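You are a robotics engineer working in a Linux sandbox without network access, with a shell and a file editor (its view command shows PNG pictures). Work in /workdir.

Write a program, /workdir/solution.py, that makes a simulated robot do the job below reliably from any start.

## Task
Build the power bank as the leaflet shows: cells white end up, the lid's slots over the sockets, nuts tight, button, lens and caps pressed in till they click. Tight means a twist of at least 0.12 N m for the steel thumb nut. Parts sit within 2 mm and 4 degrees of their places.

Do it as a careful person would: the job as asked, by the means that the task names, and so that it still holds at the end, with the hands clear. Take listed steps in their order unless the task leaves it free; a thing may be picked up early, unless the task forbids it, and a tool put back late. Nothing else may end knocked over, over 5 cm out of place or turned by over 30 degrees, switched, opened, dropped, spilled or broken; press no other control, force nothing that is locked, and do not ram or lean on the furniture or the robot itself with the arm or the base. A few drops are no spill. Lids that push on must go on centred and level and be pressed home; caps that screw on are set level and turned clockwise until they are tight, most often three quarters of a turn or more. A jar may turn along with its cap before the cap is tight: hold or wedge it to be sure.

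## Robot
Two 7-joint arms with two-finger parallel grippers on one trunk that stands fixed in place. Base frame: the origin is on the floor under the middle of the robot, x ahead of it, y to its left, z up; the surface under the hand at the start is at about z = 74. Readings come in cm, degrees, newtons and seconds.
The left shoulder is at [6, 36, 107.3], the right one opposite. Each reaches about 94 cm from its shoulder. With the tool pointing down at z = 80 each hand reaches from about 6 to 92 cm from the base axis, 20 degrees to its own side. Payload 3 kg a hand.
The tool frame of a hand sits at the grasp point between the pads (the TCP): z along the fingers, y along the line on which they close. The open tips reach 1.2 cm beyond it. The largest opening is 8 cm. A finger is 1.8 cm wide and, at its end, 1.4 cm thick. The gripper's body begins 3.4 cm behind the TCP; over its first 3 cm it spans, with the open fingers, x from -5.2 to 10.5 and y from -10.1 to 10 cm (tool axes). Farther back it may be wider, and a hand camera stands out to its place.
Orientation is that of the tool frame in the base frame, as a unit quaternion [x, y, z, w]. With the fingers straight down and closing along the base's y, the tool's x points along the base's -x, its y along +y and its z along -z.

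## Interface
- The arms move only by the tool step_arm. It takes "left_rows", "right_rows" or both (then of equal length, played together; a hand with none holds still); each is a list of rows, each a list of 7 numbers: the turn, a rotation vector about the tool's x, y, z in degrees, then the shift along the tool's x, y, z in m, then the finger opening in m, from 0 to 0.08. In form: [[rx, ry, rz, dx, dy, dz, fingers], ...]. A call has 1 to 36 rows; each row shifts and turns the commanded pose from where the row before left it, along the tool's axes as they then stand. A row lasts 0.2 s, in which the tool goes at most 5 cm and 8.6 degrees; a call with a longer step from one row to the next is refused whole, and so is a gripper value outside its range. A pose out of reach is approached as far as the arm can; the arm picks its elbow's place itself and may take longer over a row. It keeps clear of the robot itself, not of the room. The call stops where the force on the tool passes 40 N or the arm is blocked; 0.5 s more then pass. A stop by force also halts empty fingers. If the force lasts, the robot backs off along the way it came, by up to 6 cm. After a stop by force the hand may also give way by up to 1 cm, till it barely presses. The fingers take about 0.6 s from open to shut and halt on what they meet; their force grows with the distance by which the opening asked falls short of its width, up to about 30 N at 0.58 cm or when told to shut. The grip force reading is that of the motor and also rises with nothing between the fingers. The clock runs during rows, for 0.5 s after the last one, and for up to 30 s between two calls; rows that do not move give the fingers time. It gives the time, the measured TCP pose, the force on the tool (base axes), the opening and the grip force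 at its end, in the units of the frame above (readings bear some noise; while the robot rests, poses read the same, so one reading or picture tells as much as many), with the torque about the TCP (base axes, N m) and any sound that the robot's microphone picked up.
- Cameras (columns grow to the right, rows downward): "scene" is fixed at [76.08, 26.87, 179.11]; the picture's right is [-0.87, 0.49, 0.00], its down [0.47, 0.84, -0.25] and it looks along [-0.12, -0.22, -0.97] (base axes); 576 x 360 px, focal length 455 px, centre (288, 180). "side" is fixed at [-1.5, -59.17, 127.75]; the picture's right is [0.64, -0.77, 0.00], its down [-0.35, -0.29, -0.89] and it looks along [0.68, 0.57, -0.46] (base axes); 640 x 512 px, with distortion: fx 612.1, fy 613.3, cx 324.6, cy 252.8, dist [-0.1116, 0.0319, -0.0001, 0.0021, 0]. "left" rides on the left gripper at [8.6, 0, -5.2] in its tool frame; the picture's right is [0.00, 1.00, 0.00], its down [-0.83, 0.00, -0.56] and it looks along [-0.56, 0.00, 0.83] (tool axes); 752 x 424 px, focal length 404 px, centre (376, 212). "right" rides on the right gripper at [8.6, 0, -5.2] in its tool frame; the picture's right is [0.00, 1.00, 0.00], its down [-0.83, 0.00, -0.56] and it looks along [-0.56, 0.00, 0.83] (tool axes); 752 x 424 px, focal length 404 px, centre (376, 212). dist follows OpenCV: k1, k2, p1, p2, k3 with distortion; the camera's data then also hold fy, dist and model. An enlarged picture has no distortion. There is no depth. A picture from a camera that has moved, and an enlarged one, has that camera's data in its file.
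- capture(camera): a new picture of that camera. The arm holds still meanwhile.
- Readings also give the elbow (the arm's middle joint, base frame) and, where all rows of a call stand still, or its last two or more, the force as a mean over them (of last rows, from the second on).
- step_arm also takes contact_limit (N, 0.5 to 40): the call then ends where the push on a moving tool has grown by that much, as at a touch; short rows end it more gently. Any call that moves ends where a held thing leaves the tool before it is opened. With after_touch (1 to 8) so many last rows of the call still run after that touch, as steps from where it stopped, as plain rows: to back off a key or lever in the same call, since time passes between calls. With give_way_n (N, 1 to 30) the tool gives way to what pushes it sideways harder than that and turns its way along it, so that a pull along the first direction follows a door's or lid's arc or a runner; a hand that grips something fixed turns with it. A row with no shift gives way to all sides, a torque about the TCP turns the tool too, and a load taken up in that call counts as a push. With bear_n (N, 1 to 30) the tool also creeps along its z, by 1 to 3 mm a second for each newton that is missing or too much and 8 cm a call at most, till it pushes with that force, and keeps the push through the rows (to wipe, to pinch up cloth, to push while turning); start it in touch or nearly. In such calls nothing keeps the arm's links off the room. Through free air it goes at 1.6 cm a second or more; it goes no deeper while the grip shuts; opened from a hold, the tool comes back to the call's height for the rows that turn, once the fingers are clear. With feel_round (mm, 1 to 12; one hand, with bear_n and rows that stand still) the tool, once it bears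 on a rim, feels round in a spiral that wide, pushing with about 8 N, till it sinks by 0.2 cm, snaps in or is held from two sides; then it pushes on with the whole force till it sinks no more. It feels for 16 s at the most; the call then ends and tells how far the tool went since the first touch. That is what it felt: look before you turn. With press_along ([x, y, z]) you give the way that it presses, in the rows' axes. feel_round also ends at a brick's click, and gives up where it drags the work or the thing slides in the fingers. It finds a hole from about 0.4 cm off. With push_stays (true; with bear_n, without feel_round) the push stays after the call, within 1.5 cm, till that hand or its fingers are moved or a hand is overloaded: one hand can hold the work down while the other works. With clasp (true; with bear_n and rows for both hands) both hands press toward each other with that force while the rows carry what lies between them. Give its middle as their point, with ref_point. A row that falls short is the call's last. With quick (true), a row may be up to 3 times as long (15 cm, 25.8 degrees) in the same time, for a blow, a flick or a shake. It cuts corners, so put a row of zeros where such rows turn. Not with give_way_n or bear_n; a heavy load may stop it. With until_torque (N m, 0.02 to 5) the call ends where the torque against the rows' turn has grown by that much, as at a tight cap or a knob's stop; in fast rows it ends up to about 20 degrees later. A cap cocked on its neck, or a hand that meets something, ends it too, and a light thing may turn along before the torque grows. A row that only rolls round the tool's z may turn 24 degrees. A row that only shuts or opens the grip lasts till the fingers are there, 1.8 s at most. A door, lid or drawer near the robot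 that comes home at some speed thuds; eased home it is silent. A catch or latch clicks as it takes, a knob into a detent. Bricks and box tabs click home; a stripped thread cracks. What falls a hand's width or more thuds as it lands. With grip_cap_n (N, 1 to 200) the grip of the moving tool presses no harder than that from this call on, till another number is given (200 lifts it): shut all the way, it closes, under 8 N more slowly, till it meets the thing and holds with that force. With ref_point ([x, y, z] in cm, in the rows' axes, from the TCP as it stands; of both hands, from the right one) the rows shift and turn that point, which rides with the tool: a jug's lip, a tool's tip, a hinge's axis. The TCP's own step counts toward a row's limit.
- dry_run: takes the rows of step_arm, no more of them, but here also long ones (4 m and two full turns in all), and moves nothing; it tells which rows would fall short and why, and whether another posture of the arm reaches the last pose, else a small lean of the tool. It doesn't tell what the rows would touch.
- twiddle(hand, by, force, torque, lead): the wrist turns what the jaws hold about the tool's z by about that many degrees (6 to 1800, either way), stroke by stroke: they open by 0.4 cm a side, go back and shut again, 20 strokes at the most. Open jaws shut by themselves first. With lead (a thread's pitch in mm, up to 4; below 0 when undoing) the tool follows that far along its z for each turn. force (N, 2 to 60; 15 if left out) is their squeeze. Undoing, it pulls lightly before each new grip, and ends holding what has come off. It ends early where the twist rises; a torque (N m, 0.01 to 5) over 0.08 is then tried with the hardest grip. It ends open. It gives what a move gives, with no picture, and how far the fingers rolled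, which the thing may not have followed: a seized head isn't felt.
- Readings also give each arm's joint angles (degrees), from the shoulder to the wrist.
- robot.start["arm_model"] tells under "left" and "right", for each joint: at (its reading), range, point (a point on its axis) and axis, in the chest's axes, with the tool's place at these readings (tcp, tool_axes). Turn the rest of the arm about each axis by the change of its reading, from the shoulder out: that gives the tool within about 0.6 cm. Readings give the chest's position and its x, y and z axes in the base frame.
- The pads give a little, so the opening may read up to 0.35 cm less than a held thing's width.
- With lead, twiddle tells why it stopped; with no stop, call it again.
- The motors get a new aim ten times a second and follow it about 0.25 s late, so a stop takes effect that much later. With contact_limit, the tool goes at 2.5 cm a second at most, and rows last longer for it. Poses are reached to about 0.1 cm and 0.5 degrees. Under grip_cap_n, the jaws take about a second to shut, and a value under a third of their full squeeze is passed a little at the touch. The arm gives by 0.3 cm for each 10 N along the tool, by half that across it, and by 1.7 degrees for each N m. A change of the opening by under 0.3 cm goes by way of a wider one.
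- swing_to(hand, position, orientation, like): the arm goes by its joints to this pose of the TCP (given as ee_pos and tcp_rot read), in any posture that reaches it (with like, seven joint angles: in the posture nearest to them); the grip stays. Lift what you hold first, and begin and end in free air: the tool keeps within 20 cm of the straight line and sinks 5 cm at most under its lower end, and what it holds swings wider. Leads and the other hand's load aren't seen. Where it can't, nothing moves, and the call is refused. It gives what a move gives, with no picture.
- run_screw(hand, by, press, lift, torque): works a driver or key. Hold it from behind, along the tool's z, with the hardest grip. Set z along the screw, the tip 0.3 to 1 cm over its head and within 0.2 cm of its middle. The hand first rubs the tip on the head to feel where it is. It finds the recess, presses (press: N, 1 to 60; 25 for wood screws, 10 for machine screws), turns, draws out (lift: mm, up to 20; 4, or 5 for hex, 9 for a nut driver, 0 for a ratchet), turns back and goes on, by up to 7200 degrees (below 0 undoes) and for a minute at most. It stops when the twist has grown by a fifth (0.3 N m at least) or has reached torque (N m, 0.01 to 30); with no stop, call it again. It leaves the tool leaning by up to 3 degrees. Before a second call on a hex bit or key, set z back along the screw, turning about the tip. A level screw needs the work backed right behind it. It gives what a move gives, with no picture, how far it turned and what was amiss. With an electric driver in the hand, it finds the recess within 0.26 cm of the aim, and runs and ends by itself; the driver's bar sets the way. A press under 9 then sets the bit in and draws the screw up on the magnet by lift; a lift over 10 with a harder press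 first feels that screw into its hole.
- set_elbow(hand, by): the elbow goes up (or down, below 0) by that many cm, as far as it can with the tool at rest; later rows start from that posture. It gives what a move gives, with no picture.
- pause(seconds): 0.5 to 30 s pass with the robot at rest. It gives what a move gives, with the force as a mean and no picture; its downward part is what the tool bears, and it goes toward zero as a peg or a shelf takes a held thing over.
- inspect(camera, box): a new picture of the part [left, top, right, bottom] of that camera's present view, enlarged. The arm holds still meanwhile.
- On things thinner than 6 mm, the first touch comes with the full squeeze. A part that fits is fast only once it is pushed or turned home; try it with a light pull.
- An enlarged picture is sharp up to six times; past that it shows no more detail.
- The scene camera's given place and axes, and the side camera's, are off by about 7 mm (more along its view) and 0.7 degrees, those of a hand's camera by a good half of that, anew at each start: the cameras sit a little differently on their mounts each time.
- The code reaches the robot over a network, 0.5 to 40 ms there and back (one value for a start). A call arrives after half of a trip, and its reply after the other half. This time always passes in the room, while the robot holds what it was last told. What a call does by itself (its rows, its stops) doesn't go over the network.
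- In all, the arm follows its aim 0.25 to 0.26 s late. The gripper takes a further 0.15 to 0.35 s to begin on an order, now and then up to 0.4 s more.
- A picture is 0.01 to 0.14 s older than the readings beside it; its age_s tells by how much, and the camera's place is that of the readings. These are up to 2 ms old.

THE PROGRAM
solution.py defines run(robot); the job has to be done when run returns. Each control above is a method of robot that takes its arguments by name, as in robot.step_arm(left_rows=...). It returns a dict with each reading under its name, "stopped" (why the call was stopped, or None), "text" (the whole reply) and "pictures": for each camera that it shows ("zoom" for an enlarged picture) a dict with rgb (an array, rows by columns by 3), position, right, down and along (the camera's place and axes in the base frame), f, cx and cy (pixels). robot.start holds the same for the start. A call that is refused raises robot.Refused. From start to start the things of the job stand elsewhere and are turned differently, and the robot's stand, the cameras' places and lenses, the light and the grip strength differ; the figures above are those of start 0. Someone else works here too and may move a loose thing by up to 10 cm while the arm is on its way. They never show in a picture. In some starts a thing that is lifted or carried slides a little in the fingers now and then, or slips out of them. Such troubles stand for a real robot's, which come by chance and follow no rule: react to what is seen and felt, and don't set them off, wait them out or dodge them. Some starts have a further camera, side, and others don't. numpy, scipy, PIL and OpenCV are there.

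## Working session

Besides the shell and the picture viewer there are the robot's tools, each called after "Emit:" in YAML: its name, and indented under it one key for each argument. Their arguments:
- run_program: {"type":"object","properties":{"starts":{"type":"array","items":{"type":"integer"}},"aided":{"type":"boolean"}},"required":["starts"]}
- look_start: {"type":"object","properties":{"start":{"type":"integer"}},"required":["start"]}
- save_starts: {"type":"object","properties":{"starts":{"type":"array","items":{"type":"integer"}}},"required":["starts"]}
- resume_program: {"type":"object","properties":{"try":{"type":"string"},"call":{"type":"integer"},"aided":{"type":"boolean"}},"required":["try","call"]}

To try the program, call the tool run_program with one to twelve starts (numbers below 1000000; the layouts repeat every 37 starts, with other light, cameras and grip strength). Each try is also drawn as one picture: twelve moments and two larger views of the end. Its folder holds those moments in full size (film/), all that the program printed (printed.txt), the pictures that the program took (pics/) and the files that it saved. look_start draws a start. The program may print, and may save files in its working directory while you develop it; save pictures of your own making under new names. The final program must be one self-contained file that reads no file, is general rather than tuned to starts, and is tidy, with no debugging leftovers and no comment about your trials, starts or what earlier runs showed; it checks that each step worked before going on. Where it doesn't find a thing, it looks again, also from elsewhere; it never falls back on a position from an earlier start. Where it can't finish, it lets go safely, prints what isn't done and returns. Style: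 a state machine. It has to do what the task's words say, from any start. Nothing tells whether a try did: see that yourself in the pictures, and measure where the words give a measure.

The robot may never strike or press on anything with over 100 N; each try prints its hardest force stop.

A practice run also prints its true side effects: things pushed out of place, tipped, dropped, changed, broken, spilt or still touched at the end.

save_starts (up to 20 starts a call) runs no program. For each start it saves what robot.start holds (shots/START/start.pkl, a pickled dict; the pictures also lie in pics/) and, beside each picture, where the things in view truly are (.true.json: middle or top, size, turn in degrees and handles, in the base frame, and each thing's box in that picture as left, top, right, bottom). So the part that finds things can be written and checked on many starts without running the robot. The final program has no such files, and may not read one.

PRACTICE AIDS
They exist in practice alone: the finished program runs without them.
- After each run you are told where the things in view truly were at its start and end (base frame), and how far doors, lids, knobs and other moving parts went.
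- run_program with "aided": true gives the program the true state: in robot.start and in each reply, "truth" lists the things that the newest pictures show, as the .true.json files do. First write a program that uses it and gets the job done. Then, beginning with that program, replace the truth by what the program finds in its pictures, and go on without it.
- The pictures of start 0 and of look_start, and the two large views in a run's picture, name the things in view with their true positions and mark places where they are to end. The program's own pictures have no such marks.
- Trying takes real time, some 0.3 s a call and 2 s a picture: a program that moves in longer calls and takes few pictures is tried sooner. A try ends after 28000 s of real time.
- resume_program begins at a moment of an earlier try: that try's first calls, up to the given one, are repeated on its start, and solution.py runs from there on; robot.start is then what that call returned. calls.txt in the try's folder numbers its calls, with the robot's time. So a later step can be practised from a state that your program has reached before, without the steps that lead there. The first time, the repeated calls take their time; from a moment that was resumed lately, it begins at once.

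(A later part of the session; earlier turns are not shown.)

```bash
cd /workdir; ls; wc -l src/*.py; cat src/k_job.py
```

```text
__pycache__
backup
data
dev
pics
runs
shots
solution.py
src
start0
v
   107 src/a_geometry.py
   156 src/b_shapes.py
   134 src/c_models.py
   281 src/d_vision.py
   210 src/e_robot.py
   184 src/f_kinds.py
   240 src/g_finding.py
    94 src/h_room.py
   365 src/i_plan.py
   170 src/j_looking.py
   387 src/k_job.py
  2328 total
# ----------------------------------------------------------------------------------------------
# The job, as a state machine: each state is a method that returns the next one
# ----------------------------------------------------------------------------------------------

MAX_SETBACKS, MAX_MOVES = 7, 24         # for one step of the leaflet
TOUCH, GRIP = 4.0, 25.0                 # N
TIGHT = 0.2                             # N m
NUDGES = [(0, 0), (0, 0), (0, 0.09), (0, -0.09), (0.09, 0), (-0.09, 0), (0.12, 0.12), (-0.12, -0.12)]


class Job(Workplace):
    def __init__(self, robot):
        super().__init__(robot)
        self.steps = list(STEPS)
        self.pictures = []
        self.move = None            # the one being made
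        self.tally = Counter()      # of setbacks, moves and tries in the present step
        self.trouble = None
        self.datum = None           # the pose in which the step's place is given: the base's, or as the lid has settled

    @property
    def step(self):
        return self.steps[0]

    def planner(self):
        return Planner(self.rig, self.bench.things(), self.step.kind, self.step, self.datum @ shift(*self.step.place))

    def run(self):
        state = self.survey
        while state:
            try:
                state = state()
            except OutOfReach:
                state = self.plan if state in (self.pick, self.hand_over, self.put_down, self.drag, self.carry) else state
            except (Setback, self.rig.robot.Refused) as trouble:
                self.trouble = trouble
                self.tally["setbacks"] += 1
                state = self.recover if self.tally["setbacks"] <= MAX_SETBACKS + 3 else self.report

    # Looking

    def survey(self):
        for hand in self.rig.hands if self.bench else []:
            self.park(hand)
        self.pictures = self.photograph_table()
        return self.take_stock if self.bench else self.calibrate

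    def calibrate(self):
        views = [wide for _, wide, _ in self.pictures]
        rough = find_furniture(views, views, BASE, range(-180, 0, 10))
        if rough is None:
            raise Setback("the base is not to be seen")
        bases = [self.calibrate_camera(hand, rough) for hand in self.rig.hands]
        if any(base is None for base in bases) or distance(bases[0][:3, 3], bases[1][:3, 3]) > 0.2:
            raise Setback("the cameras don't agree on the base")
        self.datum = bases[0] @ twist(untwist(inverse(bases[0]) @ bases[1]) / 2)
        self.bench = Bench(self.datum)
        for hand, wide, quarters in self.pictures:
            for view in (wide, *quarters):
                view.set_mount(hand.mount)
        return self.take_stock

    def take_stock(self):
        self.bench.take_stock([wide for _, wide, _ in self.pictures], [v for *_, views in self.pictures for v in views])
        self.pictures = []
        return self.choose

    def choose(self):
        if not self.steps:
            return self.finish
        if self.bench.suspect():
            return self.examine
        if self.looks["survey"] < 3 and any(map(self.bench.missing, KINDS)):
            return self.survey
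        if not any(part.kind is self.step.kind for part in self.bench.loose):
            raise Setback(f"no {self.step.kind.name} is to be seen")
        return self.plan

    def examine(self):
        """Has a close look at something that may be a part."""
        suspect, best = self.bench.suspect(), None
        if views := self.close_views(suspect):
            size, screens = suspect.kind.size, self.bench.things(but=suspect)
            levels = self.bench.levels(suspect.middle, 0.45 * size + 0.2)
            fits = [fit_near(views, kind, suspect.middle, 0.7 + 0.1 * size + suspect.leeway, levels, screens,
                             0.05 if kind.small else 0.15, True, suspect.pose) for kind in lookalikes(suspect.kind)]
            best = max(fits, key=lambda part: part.score)
            best.sure = best.score > 0.6 - 0.02 * self.tally["setbacks"] and colour_match(views, best, screens) > 0.3
        self.bench.replace(suspect, best if best and best.sure else None)
        return self.choose

    def plan(self):
        self.tally["moves"] += 1
        if self.tally["moves"] > MAX_MOVES:
            self.trouble = Setback(f"the {self.step.kind.name} doesn't get to its place")
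            return self.give_up
        route = next_route(self.rig, self.bench, self.steps, self.datum, self.held)
        if not route:
            self.trouble = Setback(f"there is no way to get the {self.step.kind.name} to its place")
            if self.held:
                return self.let_go
            raise self.trouble
        self.move = route[0]
        return getattr(self, self.move.name)

    # Getting hold of a part

    def hover(self):
        """Goes over the move's part and has a last look at it. Returns the tool pose to go down to."""
        move = self.move
        hand, part = move.hand, move.part
        self.park(self.rig.other(hand))
        self.travel(hand, hover_over(move.tool), move.tool, opening=max(move.opening, 3.0))
        seen = fit_part([hand.zoom(part.skin, 0.8)], part.kind, part.pose, 0.25, self.bench.things(but=part))
        if seen.score < 0.42:
            self.bench.loose.remove(part)
            raise Setback(f"the {part.kind.name} is not where it was seen")
        if part.kind.symmetry == ROUND and abs(part.pose[2, 2]) > 0.99:
            seen.pose = placed(part.pose, seen.pose[:3, 3])
        tool, part.pose = seen.pose @ inverse(part.pose) @ move.tool, seen.pose
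        hand.opening = move.opening
        hand.settle(hover_over(tool), within=0.12)
        return tool

    def pick(self):
        hand, part = self.move.hand, self.move.part
        tool = self.hover()
        self.bench.loose.remove(part)
        touched = (hand.move(raised(tool, 0.5), pace=0.5, rest=0, contact_limit=TOUCH)
                   or hand.settle(tool, pace=0.2, within=0.07, contact_limit=TOUCH))
        if touched and hand.pose[2, 3] > tool[2, 3] + 0.25:
            raise Setback(f"the {hand.name} hand met something on its way down to the {part.kind.name}")
        self.take(hand, part, self.move.result.hold)
        if stopped := hand.move(raised(hand.aim, 1.5), pace=0.5, rest=0) or hand.move(hover_over(tool), pace=2, rest=0):
            raise Setback(f"the {part.kind.name} didn't come along: {stopped}")
        return self.plan

    def take(self, hand, part, hold):
        """Shuts the fingers on a part and takes note of the hold."""
        opening = hand.opening
        hand.grip(GRIP)
        if not hold.width - 0.35 < hand.width < hold.width + 0.25:
            hand.move(opening=opening, rest=3)
            raise Setback(f"the {hand.name} hand didn't get hold of the {part.kind.name}")
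        grip = inverse(part.pose) @ hand.pose
        meant = min((t @ hold.grip for t in part.kind.turns), key=lambda meant: turn_between(meant, grip))
        off = untwist(inverse(meant) @ grip)
        self.held = Held(hand, part.kind, Hold(meant @ twist(off * [1, 0, 1, 0, 1, 0]), hold.width, hold.cost, hold.seats))
        self.rig.drops = self.tally["measures"] = 0

    def measure(self):
        """Shows the held part to the other hand's camera."""
        hand, helper = self.held.hand, self.rig.other(self.held.hand)
        self.tally["measures"] += 1
        self.park(helper)
        self.travel(hand, pointing(MEETING_POINT, tipped(-90 * hand.side, 45), 20 * hand.side))
        self.travel(helper, helper.seeing(self.held.part.middle, 21, tipped(90 * hand.side, 42), 90 * hand.side), opening=MAX_OPENING)
        measured = self.measure_hold(helper)
        self.park(helper)
        self.trouble = Setback(f"the {self.held.kind.name} is not to be made out in the fingers")
        return self.plan if measured else self.let_go

    def hand_over(self):
        move = self.move
        giver, taker, width = self.held.hand, move.hand, self.held.hold.width
        self.park(taker)
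        self.travel(giver, move.part.pose @ self.held.hold.grip)
        self.travel(taker, move.tool @ shift(0, 0, -11), move.tool, opening=max(move.opening, 3.0))
        taker.move(move.tool @ shift(0, 0, -4), pace=2, rest=2)
        try:
            self.measure_hold(taker)
            part = self.held.part
            tool = part.pose @ inverse(move.part.pose) @ move.tool
            if distance(tool[:3, 3], move.tool[:3, 3]) < 1.5 and turn_between(tool, move.tool) < 8:
                taker.opening = move.opening
                taker.settle(tool @ shift(0, 0, -2.5), pace=1, within=0.15)
                touched = taker.settle(tool, pace=0.25, contact_limit=TOUCH - 1)
                if touched and apply(inverse(tool), taker.pose[:3, 3])[2] < -0.25:
                    raise Setback(f"the hands met before the {part.kind.name} was between the fingers")
                self.take(taker, part, move.result.hold)
                giver.move(opening=width + 1.2, rest=3)
        finally:
            free = self.rig.other(self.held.hand)
            free.move(free.aim @ shift(0, 0, -1.5), pace=0.5, rest=0)
            free.move(free.aim @ shift(0, 0, -9), rest=0)
        self.park(free)
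        return self.plan

    def put_down(self):
        move, held = self.move, self.held
        hand = move.hand
        self.park(self.rig.other(hand))
        self.travel(hand, raised(move.tool, 3), move.tool)
        if self.tally["measures"] < 2 and self.has_slid():
            return self.measure
        if not hand.move(raised(move.tool, 0.6), pace=0.5, rest=0, contact_limit=TOUCH):
            hand.move(raised(move.tool, move.rise - 0.25), pace=0.1, contact_limit=TOUCH - 1.5)
        if self.rig.drops or hand.pose[2, 3] > move.tool[2, 3] + 0.6:
            self.bench.strangers.append((Shape().block(0, 0, 0, 8, 8, 8), shift(*move.part.middle[:2], TABLE)))
            raise Setback(f"the {held.kind.name} didn't get down to the table")
        move.part.pose = shift(*(hand.pose - move.tool)[:2, 3]) @ move.part.pose
        self.bench.loose.append(move.part)
        self.release(move.opening)
        return self.choose

    def release(self, opening, rise=4.0):
        hand, self.held = self.held.hand, None
        hand.move(opening=opening, rest=3)
        hand.move(raised(hand.aim, 1.0), pace=0.5, rest=0)
        hand.move(raised(hand.aim, rise - 1.0), pace=1.5, rest=2)

    def drag(self):
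        move = self.move
        hand, part = move.hand, move.part
        tool = self.hover()
        self.bench.loose.remove(part)
        if not hand.move(raised(tool, 1.5), pace=0.5, rest=0, contact_limit=TOUCH):
            hand.move(raised(tool, -0.8), pace=0.15, contact_limit=TOUCH - 1)
        if hand.pose[2, 3] > tool[2, 3] + 0.6:
            raise Setback(f"the {hand.name} hand met something on its way down to the {part.kind.name}")
        hand.bear(6, shift(*move.slide) @ hand.aim, pace=0.4)
        hand.move(raised(hand.aim, 5), pace=1.5)
        self.bench.loose.append(Part(part.kind, shift(*0.85 * move.slide) @ part.pose, 1.0, leeway=0.15 * np.linalg.norm(move.slide)))
        return self.choose

    # Putting a part in its place

    def carry(self):
        """Takes the held part over its place."""
        move = self.move
        clear = max(self.planner().site(None).fine.intrusion(move.part.skin, 0.5), self.step.entry, move.rise) + 1.2
        self.park(self.rig.other(move.hand))
        self.travel(move.hand, raised(move.tool, clear), raised(move.tool, move.rise))
        if self.tally["measures"] < 2 and self.has_slid():
            return self.measure
        return self.enter

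    def enter(self):
        """Lowers the part into its place, and draws back a little to try anew where it meets a rim."""
        step, held, move = self.step, self.held, self.move
        hand, foot, start = held.hand, apply(inverse(held.hold.grip), (0, 0, 0)), held.hand.aim
        tool = shift(*self.datum[:3, :2] @ NUDGES[self.tally["entries"] % len(NUDGES)]) @ move.tool
        near, low = max(step.entry, move.rise) + 0.15, max(move.rise + 0.12, step.stand)

        def height():
            return hand.pose[2, 3] - tool[2, 3]

        self.rig.clicks = 0
        if height() > near + 2:
            hand.settle(placed(tool, (*tool[:2, 3], start[2, 3])), foot, within=0.08)
        for _ in range(3):
            if hand.settle(raised(tool, near), foot, pace=0.5, contact_limit=TOUCH) and height() > near + 0.3:
                break
            touched = hand.move(raised(tool, move.rise or -0.25), pace=0.15 if near - move.rise < 3 else 0.3, contact_limit=TOUCH)
            if held.kind in PLUGS and low < height() < step.entry + 0.1 and self.still_held():
                hand.bear(9, rest=3, feel_round=2)
            if not self.still_held():
                raise Setback(f"the {held.kind.name} has left the {hand.name} hand")
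            if not touched or height() < low:
                if held.kind is NUT:
                    return self.tighten
                self.release(move.opening)
                return self.press if held.kind in PLUGS else self.check
            near = height() + 0.25
            hand.move(raised(hand.aim, 0.25), pace=0.25, rest=0)
        self.tally["entries"] += 1
        hand.move(placed(hand.aim, (*hand.aim[:2, 3], start[2, 3])), pace=0.5, rest=0)
        return self.measure if self.tally["entries"] % 3 == 1 else self.plan

    def in_place(self, views, target):
        """The part as the views show it about its place, free in height; None if it is not there."""
        screens = self.bench.fixed()
        pose = fit_pose(views, target.kind.shape, target.pose, [0.06, 0.06, 0.25, 1.5, 1.5, 1.5], 0.25, screens,
                        about=placed(self.datum, target.pose[:3, 3]))
        seen = Part(target.kind, pose, support(views, target.kind.shape, pose, screens, 0.04))
        return seen if seen.score > 0.35 else None

    def tighten(self):
        """Runs the nut down its stud till it is tight."""
        hand, target = self.move.hand, self.move.part
        self.held, nut = None, raised(target.pose, 0.4)
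        for bout in range(8):
            reply = self.rig.call("twiddle", hand=hand.name, by=1500 if bout else 700, force=30, torque=TIGHT, lead=0.8)
            hand.aim, hand.opening = hand.pose, hand.width
            self.tally["fast"] = "rose to the torque" in reply["text"]
            if self.tally["fast"] or not (seen := self.in_place([hand.zoom(target.skin, 1.0)], Part(NUT, nut))):
                break
            nut = placed(nut, (*nut[:2, 3], seen.pose[2, 3]))
            hand.settle(pointing(nut[:3, 3] + (0.4 + FINGER_TIP) * EZ, -EZ, tool_yaw(hand.aim)), pace=0.2, contact_limit=TOUCH)
        hand.move(raised(hand.aim, 4), pace=1, rest=2)
        return self.check

    def press(self):
        """Presses a plug home with the shut fingertips."""
        hand, target = self.move.hand, self.move.part
        top = (*target.pose[:2, 3], target.skin[:, 2].max() + FINGER_TIP)
        tool = min((pointing(top, -EZ, yaw_of(self.datum) + yaw) for yaw in (0, 180)), key=lambda tool: abs(hand.roll(tool)))
        tool = leaned_out(hand, tool) if hand.stretch(tool) > MAX_STRETCH - 1 else tool
        if not self.rig.clicks and self.in_place([hand.zoom(target.skin, 0.8)], target):
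            hand.move(raised(tool, 3.5), rest=0)
            hand.grip(20)
            hand.settle(raised(tool, 0.9), pace=1, within=0.1)
            for force in (5, 14, 22, 30):
                if not self.rig.clicks and (force == 5 or hand.pose[2, 3] < tool[2, 3] + 0.5):
                    hand.move(raised(tool, -0.04 * force - 0.3), pace=0.08, contact_limit=force)
            self.tally["fast"] = hand.pose[2, 3] < tool[2, 3] + 0.12
            hand.move(raised(tool, 4), pace=1.5, rest=2, opening=4.0)
        self.tally["fast"] |= self.rig.clicks > 0
        return self.check

    def check(self):
        """Looks whether the part just put in is in its place. If not, it counts as loose again."""
        hand, target = self.move.hand, self.move.part

        def rightly_placed(seen):
            off = untwist(inverse(target.pose) @ seen.pose) if seen else None
            return seen and np.abs(off[:3]).max() < 0.17 and np.abs(off[3:5]).max() < 3

        seen = self.in_place([hand.zoom(target.skin, 0.8)], target)
        if not rightly_placed(seen):
            seen = self.in_place(self.close_views(target), target)
        if not rightly_placed(seen) or (target.kind.small and not self.tally["fast"]):
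            self.tally["setbacks"] += 1
            self.trouble = Setback(f"the {target.kind.name} doesn't sit as it should")
            self.bench.loose.append(Part(target.kind, (seen or target).pose, 1.0, leeway=0.5))
            return self.choose if self.tally["setbacks"] <= MAX_SETBACKS else self.give_up
        self.bench.built.append(seen if target.kind is LID else target)
        self.steps.pop(0)
        self.tally.clear()
        for hand in self.rig.hands:
            hand.barred.clear()
        return self.find_lid if self.steps and self.step.kind is BUTTON else self.choose

    def find_lid(self):
        """Measures where the nuts have fixed the lid, whose holes the plugs go by."""
        lid = next(part for part in self.bench.built if part.kind is LID)
        screens = [part.body for part in self.bench.built if part.kind is NUT]
        for _ in range(3):
            views = self.close_views(lid)
            pose = fit_pose(views, LID.shape, lid.pose, [0.1, 0.1, 0.1, 0.1, 0.1, 1], 0.15, screens)
            if support(views, LID.shape, pose, screens) > 0.5:
                lid.pose, self.datum = pose, pose @ shift(0, 0, -LID_SEAT)
                break
        return self.choose

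    # Setbacks, and the end

    def recover(self):
        if self.held and not self.still_held():
            self.held = None
        for hand in self.rig.hands:
            if hand.aim[2, 3] < CLEAR_HEIGHT + 2:
                hand.move(at_least(hand.aim, CLEAR_HEIGHT + 2), pace=2)
        if self.tally["setbacks"] > MAX_SETBACKS:
            return self.give_up
        return self.plan if self.held else self.survey

    def let_go(self):
        """Sets the held part down as it hangs, on a bare patch of the table."""
        hand, kind = self.held.hand, self.held.kind
        spot, _ = Planner(self.rig, self.bench.things(), kind).free_site
        self.park(self.rig.other(hand))
        upright = pointing((*spot, TABLE + 4 + kind.size), -EZ, hand.heading(spot) - 45 * hand.side)
        self.travel(hand, upright)
        hand.move(placed(upright, (*spot, TABLE + FINGER_TIP - 0.2)), pace=0.3, contact_limit=TOUCH - 1)
        self.release(min(hand.width + 1.4, MAX_OPENING), 10)
        raise self.trouble

    def give_up(self):
        self.tally["setbacks"] = max(self.tally["setbacks"], MAX_SETBACKS)
        return self.let_go if self.held else self.finish

    def finish(self):
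        for hand in self.rig.hands:
            self.park(hand)
        return self.report

    def report(self):
        if self.steps:
            left = Counter(step.kind.name for step in self.steps)
            print(f"Stopped because {self.trouble}. Not put in: {', '.join(f'{n} x {name}' for name, n in left.items())}.")
        else:
            print("The power bank is built.")


def run(robot):
    Job(robot).run()
```

```bash
cd /workdir; cat src/j_looking.py
```

```text
# ----------------------------------------------------------------------------------------------
# Moving about over the table, and looking at it
# ----------------------------------------------------------------------------------------------

SURVEY_STOPS = [(47, 19, -29), (65, 17, -29), (83, 17, -28)]     # x, and y for the left and the right camera
SURVEY_SHIFTS = [(0, 0), (-4, 7), (5, -9), (-4, -6), (3, 12)]
CALIBRATION_VIEWS = [(175, 80, 27, 5), (90, 56, 27, 0), (0, 56, 28, 11), (0, 35, 32, 0), (-45, 56, 27, 0)]
SWING_SAG = 5.0
SLIDES = [(0, 0, 0), *((0, dz, 0) for dz in (0.4, -0.4, 0.8, 1.2)), (0.4, 0, 0), (-0.4, 0, 0),
          *((0, dz, sign * pitch) for pitch in (8, 17, 28, 42) for dz in (0, 0.5) for sign in (1, -1))]


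class Setback(Exception):
    """Something didn't go as planned."""


class OutOfReach(Setback):
    """An arm has turned out not to reach a pose, which is barred from now on."""


class Workplace:
    def __init__(self, robot):
        self.rig = Rig(robot)
        self.bench = None
        self.held = None
        self.headroom = 0.0         # grows when a hand meets something on its way
        self.looks = Counter()      # how often each sort of look was taken, so that the next is from elsewhere

    def crossing_height(self, hand, goal):
        """The height at which a hand, and what it holds, can cross over to the goal."""
        relief = table_relief(self.bench.things() if self.bench else [])
        own, floor = finger_points(0.0, MAX_OPENING)[::5], CLEAR_HEIGHT
        if self.held and self.held.hand is hand:
            own, floor = np.vstack([own, apply(inverse(self.held.hold.grip), self.held.kind.shape.skin)]), LOW_HEIGHT
        start, end = (placed(pose, (*pose[:2, 3], floor)) for pose in (hand.aim, goal))
        return self.headroom + floor + max(relief.shortfall(np.vstack([body_points(hand, pose), apply(pose, own)]), floor)
                                           for pose in [start, *hand.line(start, end, pace=3, degrees=15)])

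    def travel(self, hand, goal, *beyond, opening=None):
        """Takes a hand up, across and down to the goal, if it reaches that and the poses beyond."""
        pace = 3 if self.held and self.held.hand is hand else 4.8
        height, stopped = self.crossing_height(hand, goal), None
        start, end = (at_least(pose, height + SWING_SAG) for pose in (hand.aim, goal))
        if (via := hand.past_tangle([start, *hand.line(start, end)])) is not None:
            stopped = (start[2, 3] > hand.aim[2, 3] and hand.move(start, pace=pace, rest=0)) or hand.swing(via)
        way = [at_least(hand.aim, height), at_least(goal, height), goal]
        if not stopped and not hand.can_go(*way, *beyond):
            last = [goal, *beyond][-1]
            trouble = OutOfReach if hand.reaches(last) else Setback
            hand.barred.append(last)
            raise trouble(f"the {hand.name} hand doesn't get to {last[:3, 3].round()}")
        if stopped := stopped or hand.move(*way, rest=2, pace=pace, opening=opening):
            self.headroom = min(self.headroom + 3 * ("force" in stopped), 9)
            raise Setback(f"the {hand.name} hand was stopped on its way: {stopped}")

    def park(self, hand):
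        home = pointing((42, 48 * hand.side, 108))
        if distance(hand.aim[:3, 3], home[:3, 3]) > 1:
            self.travel(hand, home)

    def photograph_table(self):
        """Pictures of the whole table from above, as (hand, wide view, its four quarters enlarged)."""
        dx, dy = SURVEY_SHIFTS[self.looks["survey"] % len(SURVEY_SHIFTS)]
        self.looks["survey"] += 1
        pictures = []
        for x, *ys in SURVEY_STOPS:
            ways = {}
            for hand, y in zip(self.rig.hands, ys):
                hand.opening = MAX_OPENING
                goal = hand.seeing((x + dx, y + dy, TABLE), 46, tipped(0, 34.3), 180)
                ways[hand] = hand.way(at_least(hand.aim, 110), goal) + [goal] * 2
            self.rig.play(ways)
            for hand in self.rig.hands:
                size = hand.picture_size
                corners = [size * (a, b) for a in (0, 0.44) for b in (0, 0.44)]
                pictures.append((hand, hand.picture(), [hand.picture(np.r_[c, c + 0.56 * size]) for c in corners]))
        return pictures

    def calibrate_camera(self, hand, base):
        """Finds a camera's true mount from views of the base. Returns the base's pose, or None if they don't agree."""
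        def viewpoint(azimuth, elevation, away, aside):
            yaw = -hand.side * azimuth
            direction = tipped(yaw if elevation < 56 else yaw + 180, abs(56 - elevation))
            return hand.seeing(apply(base, (0, 0, 3)) + aside * hand.side * EY, away, direction, yaw)

        self.park(self.rig.other(hand))
        views, swerve = [], 20 * (self.looks[hand] % 3)
        self.looks[hand] += 1
        for azimuth, *rest in CALIBRATION_VIEWS:
            for more in (0, 15, -15, 30, -30):
                if hand.reaches(pose := viewpoint(azimuth - swerve * np.sign(azimuth) + more, *rest)):
                    with suppress(OutOfReach):
                        self.travel(hand, pose, opening=4)
                        views.append(hand.zoom(apply(base, BASE.skin), 1.0))
                        break
        if len(views) < 4:
            return None
        fingers = [(hand.picture(np.tile(hand.picture_size, 2) * (0.266, 0.533, 0.734, 1)), finger_edges(hand.width))]
        base, mount = rough_mount(views, BASE, base, hand.mount)
        base, mount = fit_mount(views, fingers, BASE, base, STANDING, mount, 0.2)
        if support(views, BASE, base) < 0.5:
            return None
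        hand.mount = mount
        return base

    def viewpoints(self, part):
        """A free hand and two poses from which its camera sees a part well, from different sides."""
        things = self.bench.things(but=part)
        relief, options = table_relief(things), []
        offset = 11 * self.looks["close"] % 30
        self.looks["close"] += 1
        for hand, lean, yaw in itertools.product(self.rig.hands, (0, 15, 30), range(offset, 360, 30)):
            pose = at_least(hand.seeing(part.middle, 24 + 0.2 * lean, tipped(hand.heading(part.middle), lean), yaw), CLEAR_HEIGHT + 1.5)
            if hand.reaches(pose) and relief.intrusion(body_points(hand, pose), 2) < -2:
                eye = (pose @ hand.mount)[:3, 3]
                cost = (part.hidden(eye, things) + 0.004 * abs(angle_between(eye - part.middle, EZ) - 36)
                        + 0.004 * abs(hand.stretch(pose) - 52) + 0.0005 * abs(hand.roll(pose))
                        + 0.001 * distance(pose[:3, 3], hand.aim[:3, 3]))
                options.append((cost, hand, pose, eye - part.middle))
        if not options:
            return None, []
        _, hand, first, sight = min(options, key=lambda option: option[0])
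        second = min((option for option in options if option[1] is hand),
                     key=lambda option: option[0] + 0.02 * abs(angle_between(option[3], sight) - 47))[2]
        return hand, [first, second]

    def close_views(self, part):
        hand, poses = self.viewpoints(part)
        views = []
        for pose in poses:
            self.park(self.rig.other(hand))
            self.travel(hand, pose, opening=MAX_OPENING)
            views.append(hand.zoom(part.skin, 1.2 + part.leeway))
            views[-1].balance(self.bench.things())
        return views

    def still_held(self):
        """Whether the held part is in the fingers, as far as they can tell."""
        return not self.rig.drops and self.held.hand.width > 0.5 * self.held.hold.width - 0.15

    def fits_in_hand(self, *helpers):
        """Fits the held part where it is thought to be, then as it may have slid. Yields (support, pose)."""
        hand, part = self.held.hand, self.held.part
        if not self.still_held():
            raise Setback(f"the {part.kind.name} has left the {hand.name} hand")
        views = [camera.zoom(part.skin, 0.9) for camera in (hand, *helpers)]
        screens, pads = [(finger_solids(hand.width), hand.pose)], hand.pose @ shift(0, 0, 0.6)
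        guesses = [(pads @ shift(dx, 0, dz) @ turn(EY, pitch), [0.15, 0.04, 0.2, 2, 5, 2], 0.25) for dx, dz, pitch in SLIDES]
        for moved, spread, reach in [(pads, [0.03, 0.03, 0.03, 0.7, 0.7, 0.7], 0.06), *guesses]:
            pose = fit_pose(views, part.kind.shape, moved @ inverse(pads) @ part.pose, spread, reach, screens, about=moved)
            yield support(views, part.kind.shape, pose, screens, 0.04), pose

    def has_slid(self):
        """Whether the hand's own camera shows the held part elsewhere than it is thought to be."""
        fits = self.fits_in_hand()
        as_thought, _ = next(fits)
        return as_thought < 0.4 or (as_thought < 0.78 and any(score > as_thought + 0.2 for score, _ in fits))

    def measure_hold(self, helper):
        """Measures with both hands' cameras how the held part sits in the fingers. Returns whether it could."""
        held, best = self.held, (0.45, None)
        for fit in itertools.islice(self.fits_in_hand(helper), 1, None):
            best = max(best, fit, key=lambda pair: pair[0])
            if best[0] > 0.85:
                break
        if best[1] is not None:
            grip = inverse(best[1]) @ held.hand.pose
            coaxial = np.linalg.norm(grip[:2, 3]) < 0.2 and angle_between(grip[:3, 2], -EZ) < 5
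            held.hold = Hold(grip, held.hold.width, held.hold.cost, held.hold.seats and (coaxial or held.kind is not NUT))
        return best[1] is not None
```

```bash
cd /workdir; cat src/i_plan.py
```

```text
# ----------------------------------------------------------------------------------------------
# The leaflet's steps, and the search for the cheapest run of moves that gets a part to its place
# ----------------------------------------------------------------------------------------------

@dataclass(eq=False)
class Step:
    kind: Kind
    place: tuple        # in the base's frame
    entry: float        # how far over its place the part begins to fit closely
    drop: float         # from how far over its place it may be let go
    stand: float        # how far over its place it may be when it meets something, and still be rightly entered


LID_SEAT = 8.87
STEPS = [
    *(Step(CELL, (k * CELL_PITCH, y, 1.1), 1.5, 1.3, 0.5) for y in (ROW_Y, -ROW_Y) for k in (-1.5, 1.5, -0.5, 0.5)),
    Step(CHARGER, (0, 0, 1.1), 2.05, 1.45, 0.5),
    *(Step(BAR, (0, y, 7.03), 0.8, 0.85, 0.3) for y in (ROW_Y, -ROW_Y)),
    Step(SOCKET_BOARD, (0, 0, 7.89), 2.4, 1.3, 0.5),
    Step(SLEEVE, (0, 0, 1.1), 7.0, 0.1, 0.18),
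    Step(LID, (0, 0, LID_SEAT), 1.45, 0.75, 0.3),
    *(Step(NUT, (x, 0, LID_SEAT + 0.72), 0.75, 0.3, 0.64) for x in (-STUD_X, STUD_X)),
    Step(BUTTON, (-1.3, 1.7, 9.13), 0.5, 0.15, 0.24),
    Step(LENS, (1.3, 1.7, 9.03), 0.6, 0.15, 0.3),
    *(Step(CAP, (x, -1.7, 9.1), 0.52, 0.15, 0.24) for x in (-1.3, 1.3)),
]
FITS = [(0.7, 0.35, 0.0), (0.45, 0.15, 0.7), (0.22, 0.08, 2.0)]     # a finger's gap, its margin, and their cost
SHUT = [(0.0, 0.12, 0.0)]
BODY_MARGINS = [(0.75, 0.0), (0.5, 2.0)]                            # the gripper's margin, and its cost
MAX_TILT, MAX_SLOPE, MAX_LEAN = 52, 20, 10
HAND_OVER_COST, PUT_DOWN_COST, SNATCH_COST, DRAG_COST = 4.0, 3.0, 14.0, 32.0
MEETING_POINT = np.array([52.0, -2.0, TABLE + 14])


@dataclass(eq=False)
class Held:
    hand: Hand
    kind: Kind
    hold: Hold

    @property
    def part(self):
        return Part(self.kind, self.hand.pose @ inverse(self.hold.grip))


@dataclass(eq=False)
class Move:
    name: str
    cost: float
    hand: Hand
    tool: np.ndarray        # the hand's pose at the moment that matters
    opening: float
    part: Part              # and the part's
    result: object          # a Held, a loose Part, or None where the plan ends
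    rise: float = 0.0       # how far over that pose the fingers have to stay
    slide: np.ndarray = None


def hover_over(tool):
    """The pose over this one at which the fingers are above every loose thing."""
    return raised(tool, max(4.0, TABLE + 10.2 - tool[2, 3]))


def leaned_out(hand, tool):
    """The pose turned a little about the fingertips so that the arm reaches it more easily."""
    tips = apply(tool, (0, 0, FINGER_TIP))
    angle = min(2.7 * (hand.stretch(tool) - MAX_STRETCH + 1.2), MAX_LEAN)
    return shift(*tips) @ leaning(tipped(hand.heading(tips), angle)) @ shift(*-tips) @ tool


class Site:
    """The surroundings of a point on the table."""

    def __init__(self, things, centre, radius=12):
        self.things = things
        self.fine, self.coarse = Relief(things, centre, radius, 0.05), Relief(things, centre, radius + 28, 0.25)

    def stance(self, hand, tool, width, drop=0.0, fits=FITS):
        """The best (cost, opening, rise) with which a hand fits at a pose, or at most `drop` over it. None if it can't."""
        fingers = []
        for gap, margin, cost in fits:
            opening = min(width + 2 * gap, MAX_OPENING)
            rise = max(self.fine.intrusion(apply(tool, finger_points(width, opening)), margin) + 0.1, 0.0)
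            fingers += [(cost, opening, rise)] * int(rise <= drop)
            if not rise:
                break
        body = body_points(hand, tool) if fingers else None
        for margin, extra in BODY_MARGINS if fingers else []:
            if (least := self.coarse.intrusion(body, margin) + 0.15) <= drop:
                return min((cost + extra + 2.5 * max(rise, least), opening, max(rise, least)) for cost, opening, rise in fingers)
        return None


def cheapest(moves):
    return min(filter(None, moves), key=lambda move: move.cost, default=None)


class Planner:
    """Plans for parts of one kind: to a step's place or, with no step, out of the way to a bare patch of the table."""

    def __init__(self, rig, things, kind, step=None, place=None):
        self.rig, self.things, self.kind, self.step, self.place = rig, things, kind, step, place
        self.site, self.seat = cache(self.site), cache(self.seat)

    def site(self, part, radius=12):
        """The surroundings of a loose part, or with None those of the step's place."""
        if part is None:
            return Site(self.things, self.place[:3, 3])
        return Site([thing for thing in self.things if thing[1] is not part.pose], part.middle, radius)

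    def strain(self, hand, tool):
        """How awkward a pose near the table is for a hand, or None if it won't do."""
        tilt, slope = angle_between(tool[:3, 2], -EZ), abs(90 - angle_between(tool[:3, 1], EZ))
        if tilt > MAX_TILT or slope > MAX_SLOPE or not hand.reaches(tool):
            return None
        return tilt / 30 + slope / 10 + 0.25 * max(0.0, hand.stretch(tool) - 66) + abs(hand.roll(tool)) / 200

    def at(self, name, site, hand, hold, part, pose, result, drop=0.0):
        """The move in which a hand has this hold on a part at a pose, or None."""
        tool = pose @ hold.grip
        if tool[2, 2] > -0.5:
            return None
        if name == "pick" and hand.stretch(tool) > MAX_STRETCH - 1.2:
            tool = leaned_out(hand, tool)
        if (strain := self.strain(hand, tool)) is None or not (stance := site.stance(hand, tool, hold.width, drop)):
            return None
        cost, opening, rise = stance
        if name == "pick" and rise:
            tool, rise = raised(tool, rise), 0.0
            result = Held(hand, self.kind, replace(hold, grip=inverse(pose) @ tool))
        return Move(name, strain + cost, hand, tool, opening, part or Part(self.kind, pose), result, rise)

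    def pick(self, part, hand, hold):
        site, held, best = self.site(part), Held(hand, self.kind, hold), None
        drop = 0.3 if abs(part.pose[2, 2]) < 0.9 else 0.0
        moves = filter(None, (self.at("pick", site, hand, hold, part, part.pose @ t, held, drop) for t in self.kind.turns))
        for move in sorted(moves, key=lambda move: move.cost):
            if best is None or move.cost + hold.cost < best.cost:
                move.cost += hold.cost + 3 * part.hidden((hover_over(move.tool) @ hand.mount)[:3, 3], site.things)
                best = cheapest([best, move])
        return best

    def easy_to_pick(self, part, limit):
        return any((move := self.pick(part, hand, hold)) and move.cost < limit
                   for hold in sorted(self.kind.holds, key=lambda hold: hold.cost) if hold.cost < limit
                   for hand in self.rig.hands)

    def seat(self, hand, hold, target=None):
        if not self.step or not hold.seats:
            return None
        poses = [self.place @ t for t in self.kind.turns] if target is None else [target.pose]
        drop = self.step.drop + (0 if hold in self.kind.holds else 0.25)     # a hold as it turned out gets some leeway
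        return cheapest(self.at("carry", self.site(None), hand, hold, None, pose, None, drop) for pose in poses)

    @cached_property
    def relief(self):
        return table_relief(self.things)

    @cached_property
    def free_site(self):
        """The middle of the widest bare patch of table that both hands reach, and its surroundings."""
        relief, spots = self.relief, np.array(list(itertools.product(range(40, 66), range(-26, 22))), float)
        column, row = np.round((spots - relief.corner) / relief.pitch).astype(int).T
        low, tall = (cv2.distanceTransform(np.uint8(relief.widened[0] < height), cv2.DIST_L2, 5)[row, column] * relief.pitch
                     for height in (0.1, 3.5))
        room = 2 * np.minimum(low, 4.5 + self.kind.size / 2) + np.minimum(tall, 14)
        spot = spots[np.argmax(room - 0.1 * np.linalg.norm(spots - (52, -4), axis=1))]
        return spot, Site(self.things, spot)

    def put_down(self, held, rest):
        spot, site = self.free_site
        steady, rough = any(rest is park for park in self.kind.parks), held.hold.lay is not None
        parts = [Part(self.kind, self.kind.resting(rest, *spot, TABLE, yaw), 1.0, sure=steady, leeway=0.25 * self.kind.size * rough)
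                 for yaw in range(0, 360, 15)]
        move = cheapest(self.at("put_down", site, held.hand, held.hold, part, part.pose, part if self.step and not rough else None,
                                0.6 if rough else 0.15) for part in parts if site.fine.intrusion(part.skin, 1.0) < 0.05)
        if move:
            move.cost += PUT_DOWN_COST + 2 * (not steady)
        return move

    def hand_over(self, held, hold):
        giver, taker = held.hand, self.rig.other(held.hand)
        own, other = ((round(h.width, 2), min(h.width + 1.2, MAX_OPENING)) for h in (held.hold, hold))
        grips = [grip for t in self.kind.turns if (grip := t @ hold.grip)[:3, 2] @ held.hold.grip[:3, 2] < 0.05]
        grips.sort(key=lambda grip: 2 * grip[:3, 2] @ held.hold.grip[:3, 2] - grip[:3, 0] @ held.hold.grip[:3, 0])
        for grip in grips[:5:2] if len(grips) > 4 else grips:
            if not grippers_clash(inverse(held.hold.grip) @ grip, own, other):
                apart = angle_between(grip[:3, 2], held.hold.grip[:3, 2])
                across = giver.side * (grip[:3, 2] - held.hold.grip[:3, 2])
                level = frame(MEETING_POINT, EY, -EX) @ inverse(frame(self.kind.middle, across, held.hold.grip[:3, 0]))
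                moves = []
                for angle in range(0, 360, 15):
                    pose = shift(*MEETING_POINT) @ turn(EY, angle) @ shift(*-MEETING_POINT) @ level
                    tools = [(giver, pose @ held.hold.grip), (taker, pose @ grip)]
                    if all(tool[2, 2] < 0.15 and abs(tool[0, 2]) < 0.6 and abs(hand.roll(tool)) < 130 for hand, tool in tools):
                        rise = max(0.0, *(self.relief.shortfall(body_points(hand, tool @ shift(0, 0, -back)), LOW_HEIGHT)
                                          for hand, tool in tools for back in (0, 11)))
                        if all(hand.reaches(raised(tool, rise)) for hand, tool in tools):
                            cost = sum(abs(tool_yaw(tool)) / 150 + abs(tool[0, 2]) for _, tool in tools) + (180 - apart) / 60
                            moves.append(Move("hand_over", HAND_OVER_COST + hold.cost + cost + rise / 20, taker, raised(pose @ grip, rise),
                                              other[1], Part(self.kind, raised(pose, rise)), Held(taker, self.kind, hold)))
                if moves:
                    return cheapest(moves)
        return None

    def snatch(self, part, site=None, step=15, tilts=TILTS):
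        """The best way to get hold of a flat part anyhow, square to it or not, so as to take it to the bare patch."""
        site, skin, moves = site or self.site(part), part.skin, []
        for yaw, share in itertools.product(range(0, 180, step), (0, 0.2, -0.2) if self.kind.small else (0, 0.18, -0.18, 0.33, -0.33)):
            level = flat(*part.middle[:2], 0, yaw_of(part.pose) + yaw) @ shift(share * self.kind.size)
            points = apply(inverse(level), skin)
            points = points[np.abs(points[:, 0]) < FINGER_HALF_WIDTH + 0.1]
            if not len(points) or points[:, 0].min() > -0.3 or points[:, 0].max() < 0.3:
                continue
            (_, left, low), (_, right, high) = points.min(0), points.max(0)
            width, between = round(right - left, 1), inverse(part.pose) @ level @ shift(0, (left + right) / 2, low)
            extra = SNATCH_COST + 3 * abs(share) + 0.5 * max(width - self.kind.breadth, 0)
            for plain in from_above(0.12, width, tilts) if width < min(2.5 * self.kind.breadth, MAX_OPENING - 1) else []:
                hold = Hold(between @ plain.grip, width, plain.cost + extra, lay=placed(part.pose, 0))
                for hand in self.rig.hands:
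                    if move := self.at("pick", site, hand, hold, part, part.pose, Held(hand, self.kind, hold), max(0.45 * (high - low) - 0.12, 0)):
                        move.cost += hold.cost
                        moves.append(move)
        return cheapest(moves)

    def presses(self, site, part):
        """The poses in which a hand can rest its shut fingertips on a part, as (cost, hand, pose, lever), best first."""
        found = []
        leans = [-EZ, *(tipped(heading, tilt) for tilt in (12, 24, 36) for heading in range(0, 360, 45))]
        for direction, yaw in itertools.product(leans, range(0, 360, 45)):
            tool = pointing((0, 0, 0), direction, yaw + (yaw_of(part.pose) if direction[2] == -1 else 0))
            tips = apply(tool, finger_points(0.0, 0.0))
            lowest = tips[tips[:, 2] < tips[:, 2].min() + 0.02].mean(0)
            for along in (0, 1.5, -1.5, 3, -3) if self.kind is BAR else (0,):
                lever = along * part.pose[:3, 0]
                point = np.r_[(part.middle + lever)[:2], top_of([part.body], (part.middle + lever)[None])[0]]
                pose = placed(tool, point - lowest)
                found += [(strain + 0.3 * abs(along), hand, pose, lever) for hand in self.rig.hands
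                          if (strain := self.strain(hand, pose)) is not None and site.stance(hand, pose, 0.0, fits=SHUT)]
        return sorted(found, key=lambda press: press[0])

    def drag(self, part):
        """Slides a flat part under the fingertips toward where it can be gripped, one or two straight legs away."""
        site, skin = self.site(part, 26), part.skin
        presses = self.presses(site, part)
        stuck = max(site.fine.intrusion(skin, 0), 0) + 0.1
        rest = max(self.kind.rests, key=lambda rest: rest[2, :3] @ part.pose[2, :3])
        heading = yaw_of(part.pose @ inverse(rest))

        def legs(start, step, lengths):
            for way in (turn(EZ, heading + angle)[:3, 0] for angle in range(0, 360, step)):
                free = itertools.takewhile(lambda t: site.fine.intrusion(skin + start + t * way, 0) < stuck, np.arange(0.5, 20, 0.5))
                yield from (t * way for t in free if t in lengths)

        @cache
        def ending(x, y):
            end = Part(self.kind, self.kind.resting(rest, part.middle[0] + x, part.middle[1] + y, TABLE, heading))
            move = site.fine.intrusion(end.skin, 0.7) < 0.05 and self.snatch(end, site, 45, (0, 28, -28))
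            return move.cost - SNATCH_COST if move else math.inf

        @cache
        def sliding(*slide):
            for cost, hand, tool, _ in sorted(presses[:60], key=lambda press: press[0] - 0.2 * press[3] @ unit(slide)):
                if all(hand.reaches(pose) and site.stance(hand, pose, 0.0, fits=SHUT)
                       for pose in (shift(*(t * np.array(slide))) @ tool for t in (1, 0.6, 0.3))):
                    return Move("drag", DRAG_COST + cost, hand, tool, 0.0, part, None, slide=np.array(slide))
            return None

        firsts = [np.zeros(3), *legs(np.zeros(3), 45, (3, 6, 9))] if presses else []
        ways = [(0.15 * (np.linalg.norm(first) + np.linalg.norm(second)) + first.any(), first if first.any() else second, first + second)
                for first in firsts for second in legs(first, 15, (3, 4.5, 6, 9, 12, 15, 18))]
        least, best = math.inf, None
        for effort, slide, whole in sorted(ways, key=lambda way: way[0]):
            if effort < least and (cost := effort + ending(*np.round(whole[:2] / 1.5) * 1.5)) < least and (move := sliding(*slide)):
                least, best = cost, move
        return best

    def outlook(self, node):
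        """A lower bound of what it still costs to get a part in."""
        if node is None:
            return 0.0
        move = isinstance(node, Held) and self.seat(node.hand, node.hold)
        return min(move.cost if move else math.inf, self.least + PUT_DOWN_COST * isinstance(node, Held))

    @cached_property
    def least(self):
        move = cheapest(self.seat(hand, hold) for hand in self.rig.hands for hold in self.kind.holds)
        return move.cost if move else 0.0

    def options(self, node):
        """What may follow on a node, as (its least cost, what it leads to, the function that works it out)."""
        if isinstance(node, Part):
            for hand, hold in itertools.product(self.rig.hands, self.kind.holds):
                yield hold.cost + self.outlook(Held(hand, self.kind, hold)), (hand, hold), partial(self.pick, node, hand, hold)
            if np.ptp(node.skin[:, 2]) < 4 and any(pose is node.pose for _, pose in self.things):
                yield SNATCH_COST + PUT_DOWN_COST + self.least, node, partial(self.snatch, node)
                yield DRAG_COST, None, partial(self.drag, node)
        elif node.hold.lay is not None:
            yield PUT_DOWN_COST + self.least, None, partial(self.put_down, node, node.hold.lay)
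        else:
            yield 0.0, None, partial(self.seat, node.hand, node.hold)
            for k, rest in enumerate(self.kind.rests):
                yield PUT_DOWN_COST + self.least, k if self.step else None, partial(self.put_down, node, rest)
            for hold in self.kind.holds:
                held = Held(self.rig.other(node.hand), self.kind, hold)
                yield HAND_OVER_COST + hold.cost + self.outlook(held), (held.hand, hold), partial(self.hand_over, node, hold)

    def route(self, starts):
        """The cheapest moves from one of these nodes (loose parts, or a held one) to the place, or None."""
        queue, reached, order = [], set(), itertools.count()

        def offer(node, spent, moves):
            for bound, key, work_out in self.options(node):
                heapq.heappush(queue, (spent + bound, next(order), spent, moves, key, work_out))

        for start in starts:
            offer(start, 0.0, [])
        while queue:
            _, _, spent, moves, key, work_out = heapq.heappop(queue)
            if key in reached:
                continue
            if work_out is None and key is None:
                return moves
            if work_out is None:
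                reached.add(key)
                offer(moves[-1].result, spent, moves)
            elif move := work_out():
                spent += move.cost
                heapq.heappush(queue, (spent + self.outlook(move.result), next(order), spent, [*moves, move], key, None))
        return None


def next_route(rig, bench, steps, datum, held):
    """The moves to make next: those that rescue a part which the growing bank would hem in, else those of the first step."""
    def planner(kind, without=None):
        things = bench.things(but=without)
        if kind is steps[0].kind:
            return Planner(rig, things, kind, steps[0], datum @ shift(*steps[0].place))
        return Planner(rig, things, kind)

    def route_for(parts):
        kind = parts[0].kind
        if route := planner(kind).route(parts):
            return route
        gaps = {other: min(distance(other.middle, part.middle) for part in parts)
                for other in bench.loose if other not in parts and other.kind.parks}
        for other in sorted(gaps, key=gaps.get)[:3]:
            if gaps[other] < 15 and planner(kind, other).route(parts) and (route := planner(other.kind).route([other])):
                return route
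        return None

    def doomed(part):
        before = list(itertools.takewhile(lambda step: step.kind is not part.kind, steps))
        if part.doomed is None:
            later = [other.body for other in bench.loose if KINDS.index(other.kind) >= KINDS.index(part.kind)]
            bank = [(step.kind.shape, datum @ shift(*step.place)) for step in before]
            part.doomed = (distance(part.middle[:2], datum[:2, 3]) < 22 and (part.kind.small or part.kind is BAR)
                           and not Planner(rig, bench.fixed() + bank + later, part.kind).easy_to_pick(part, 4.5))
        return part.doomed and any(not step.kind.small for step in before)

    if held:
        return planner(held.kind).route([held])
    rescues = (route_for([part]) for part in bench.loose if part.sure and doomed(part))
    return next(filter(None, rescues), None) or route_for([part for part in bench.loose if part.kind is steps[0].kind])
```

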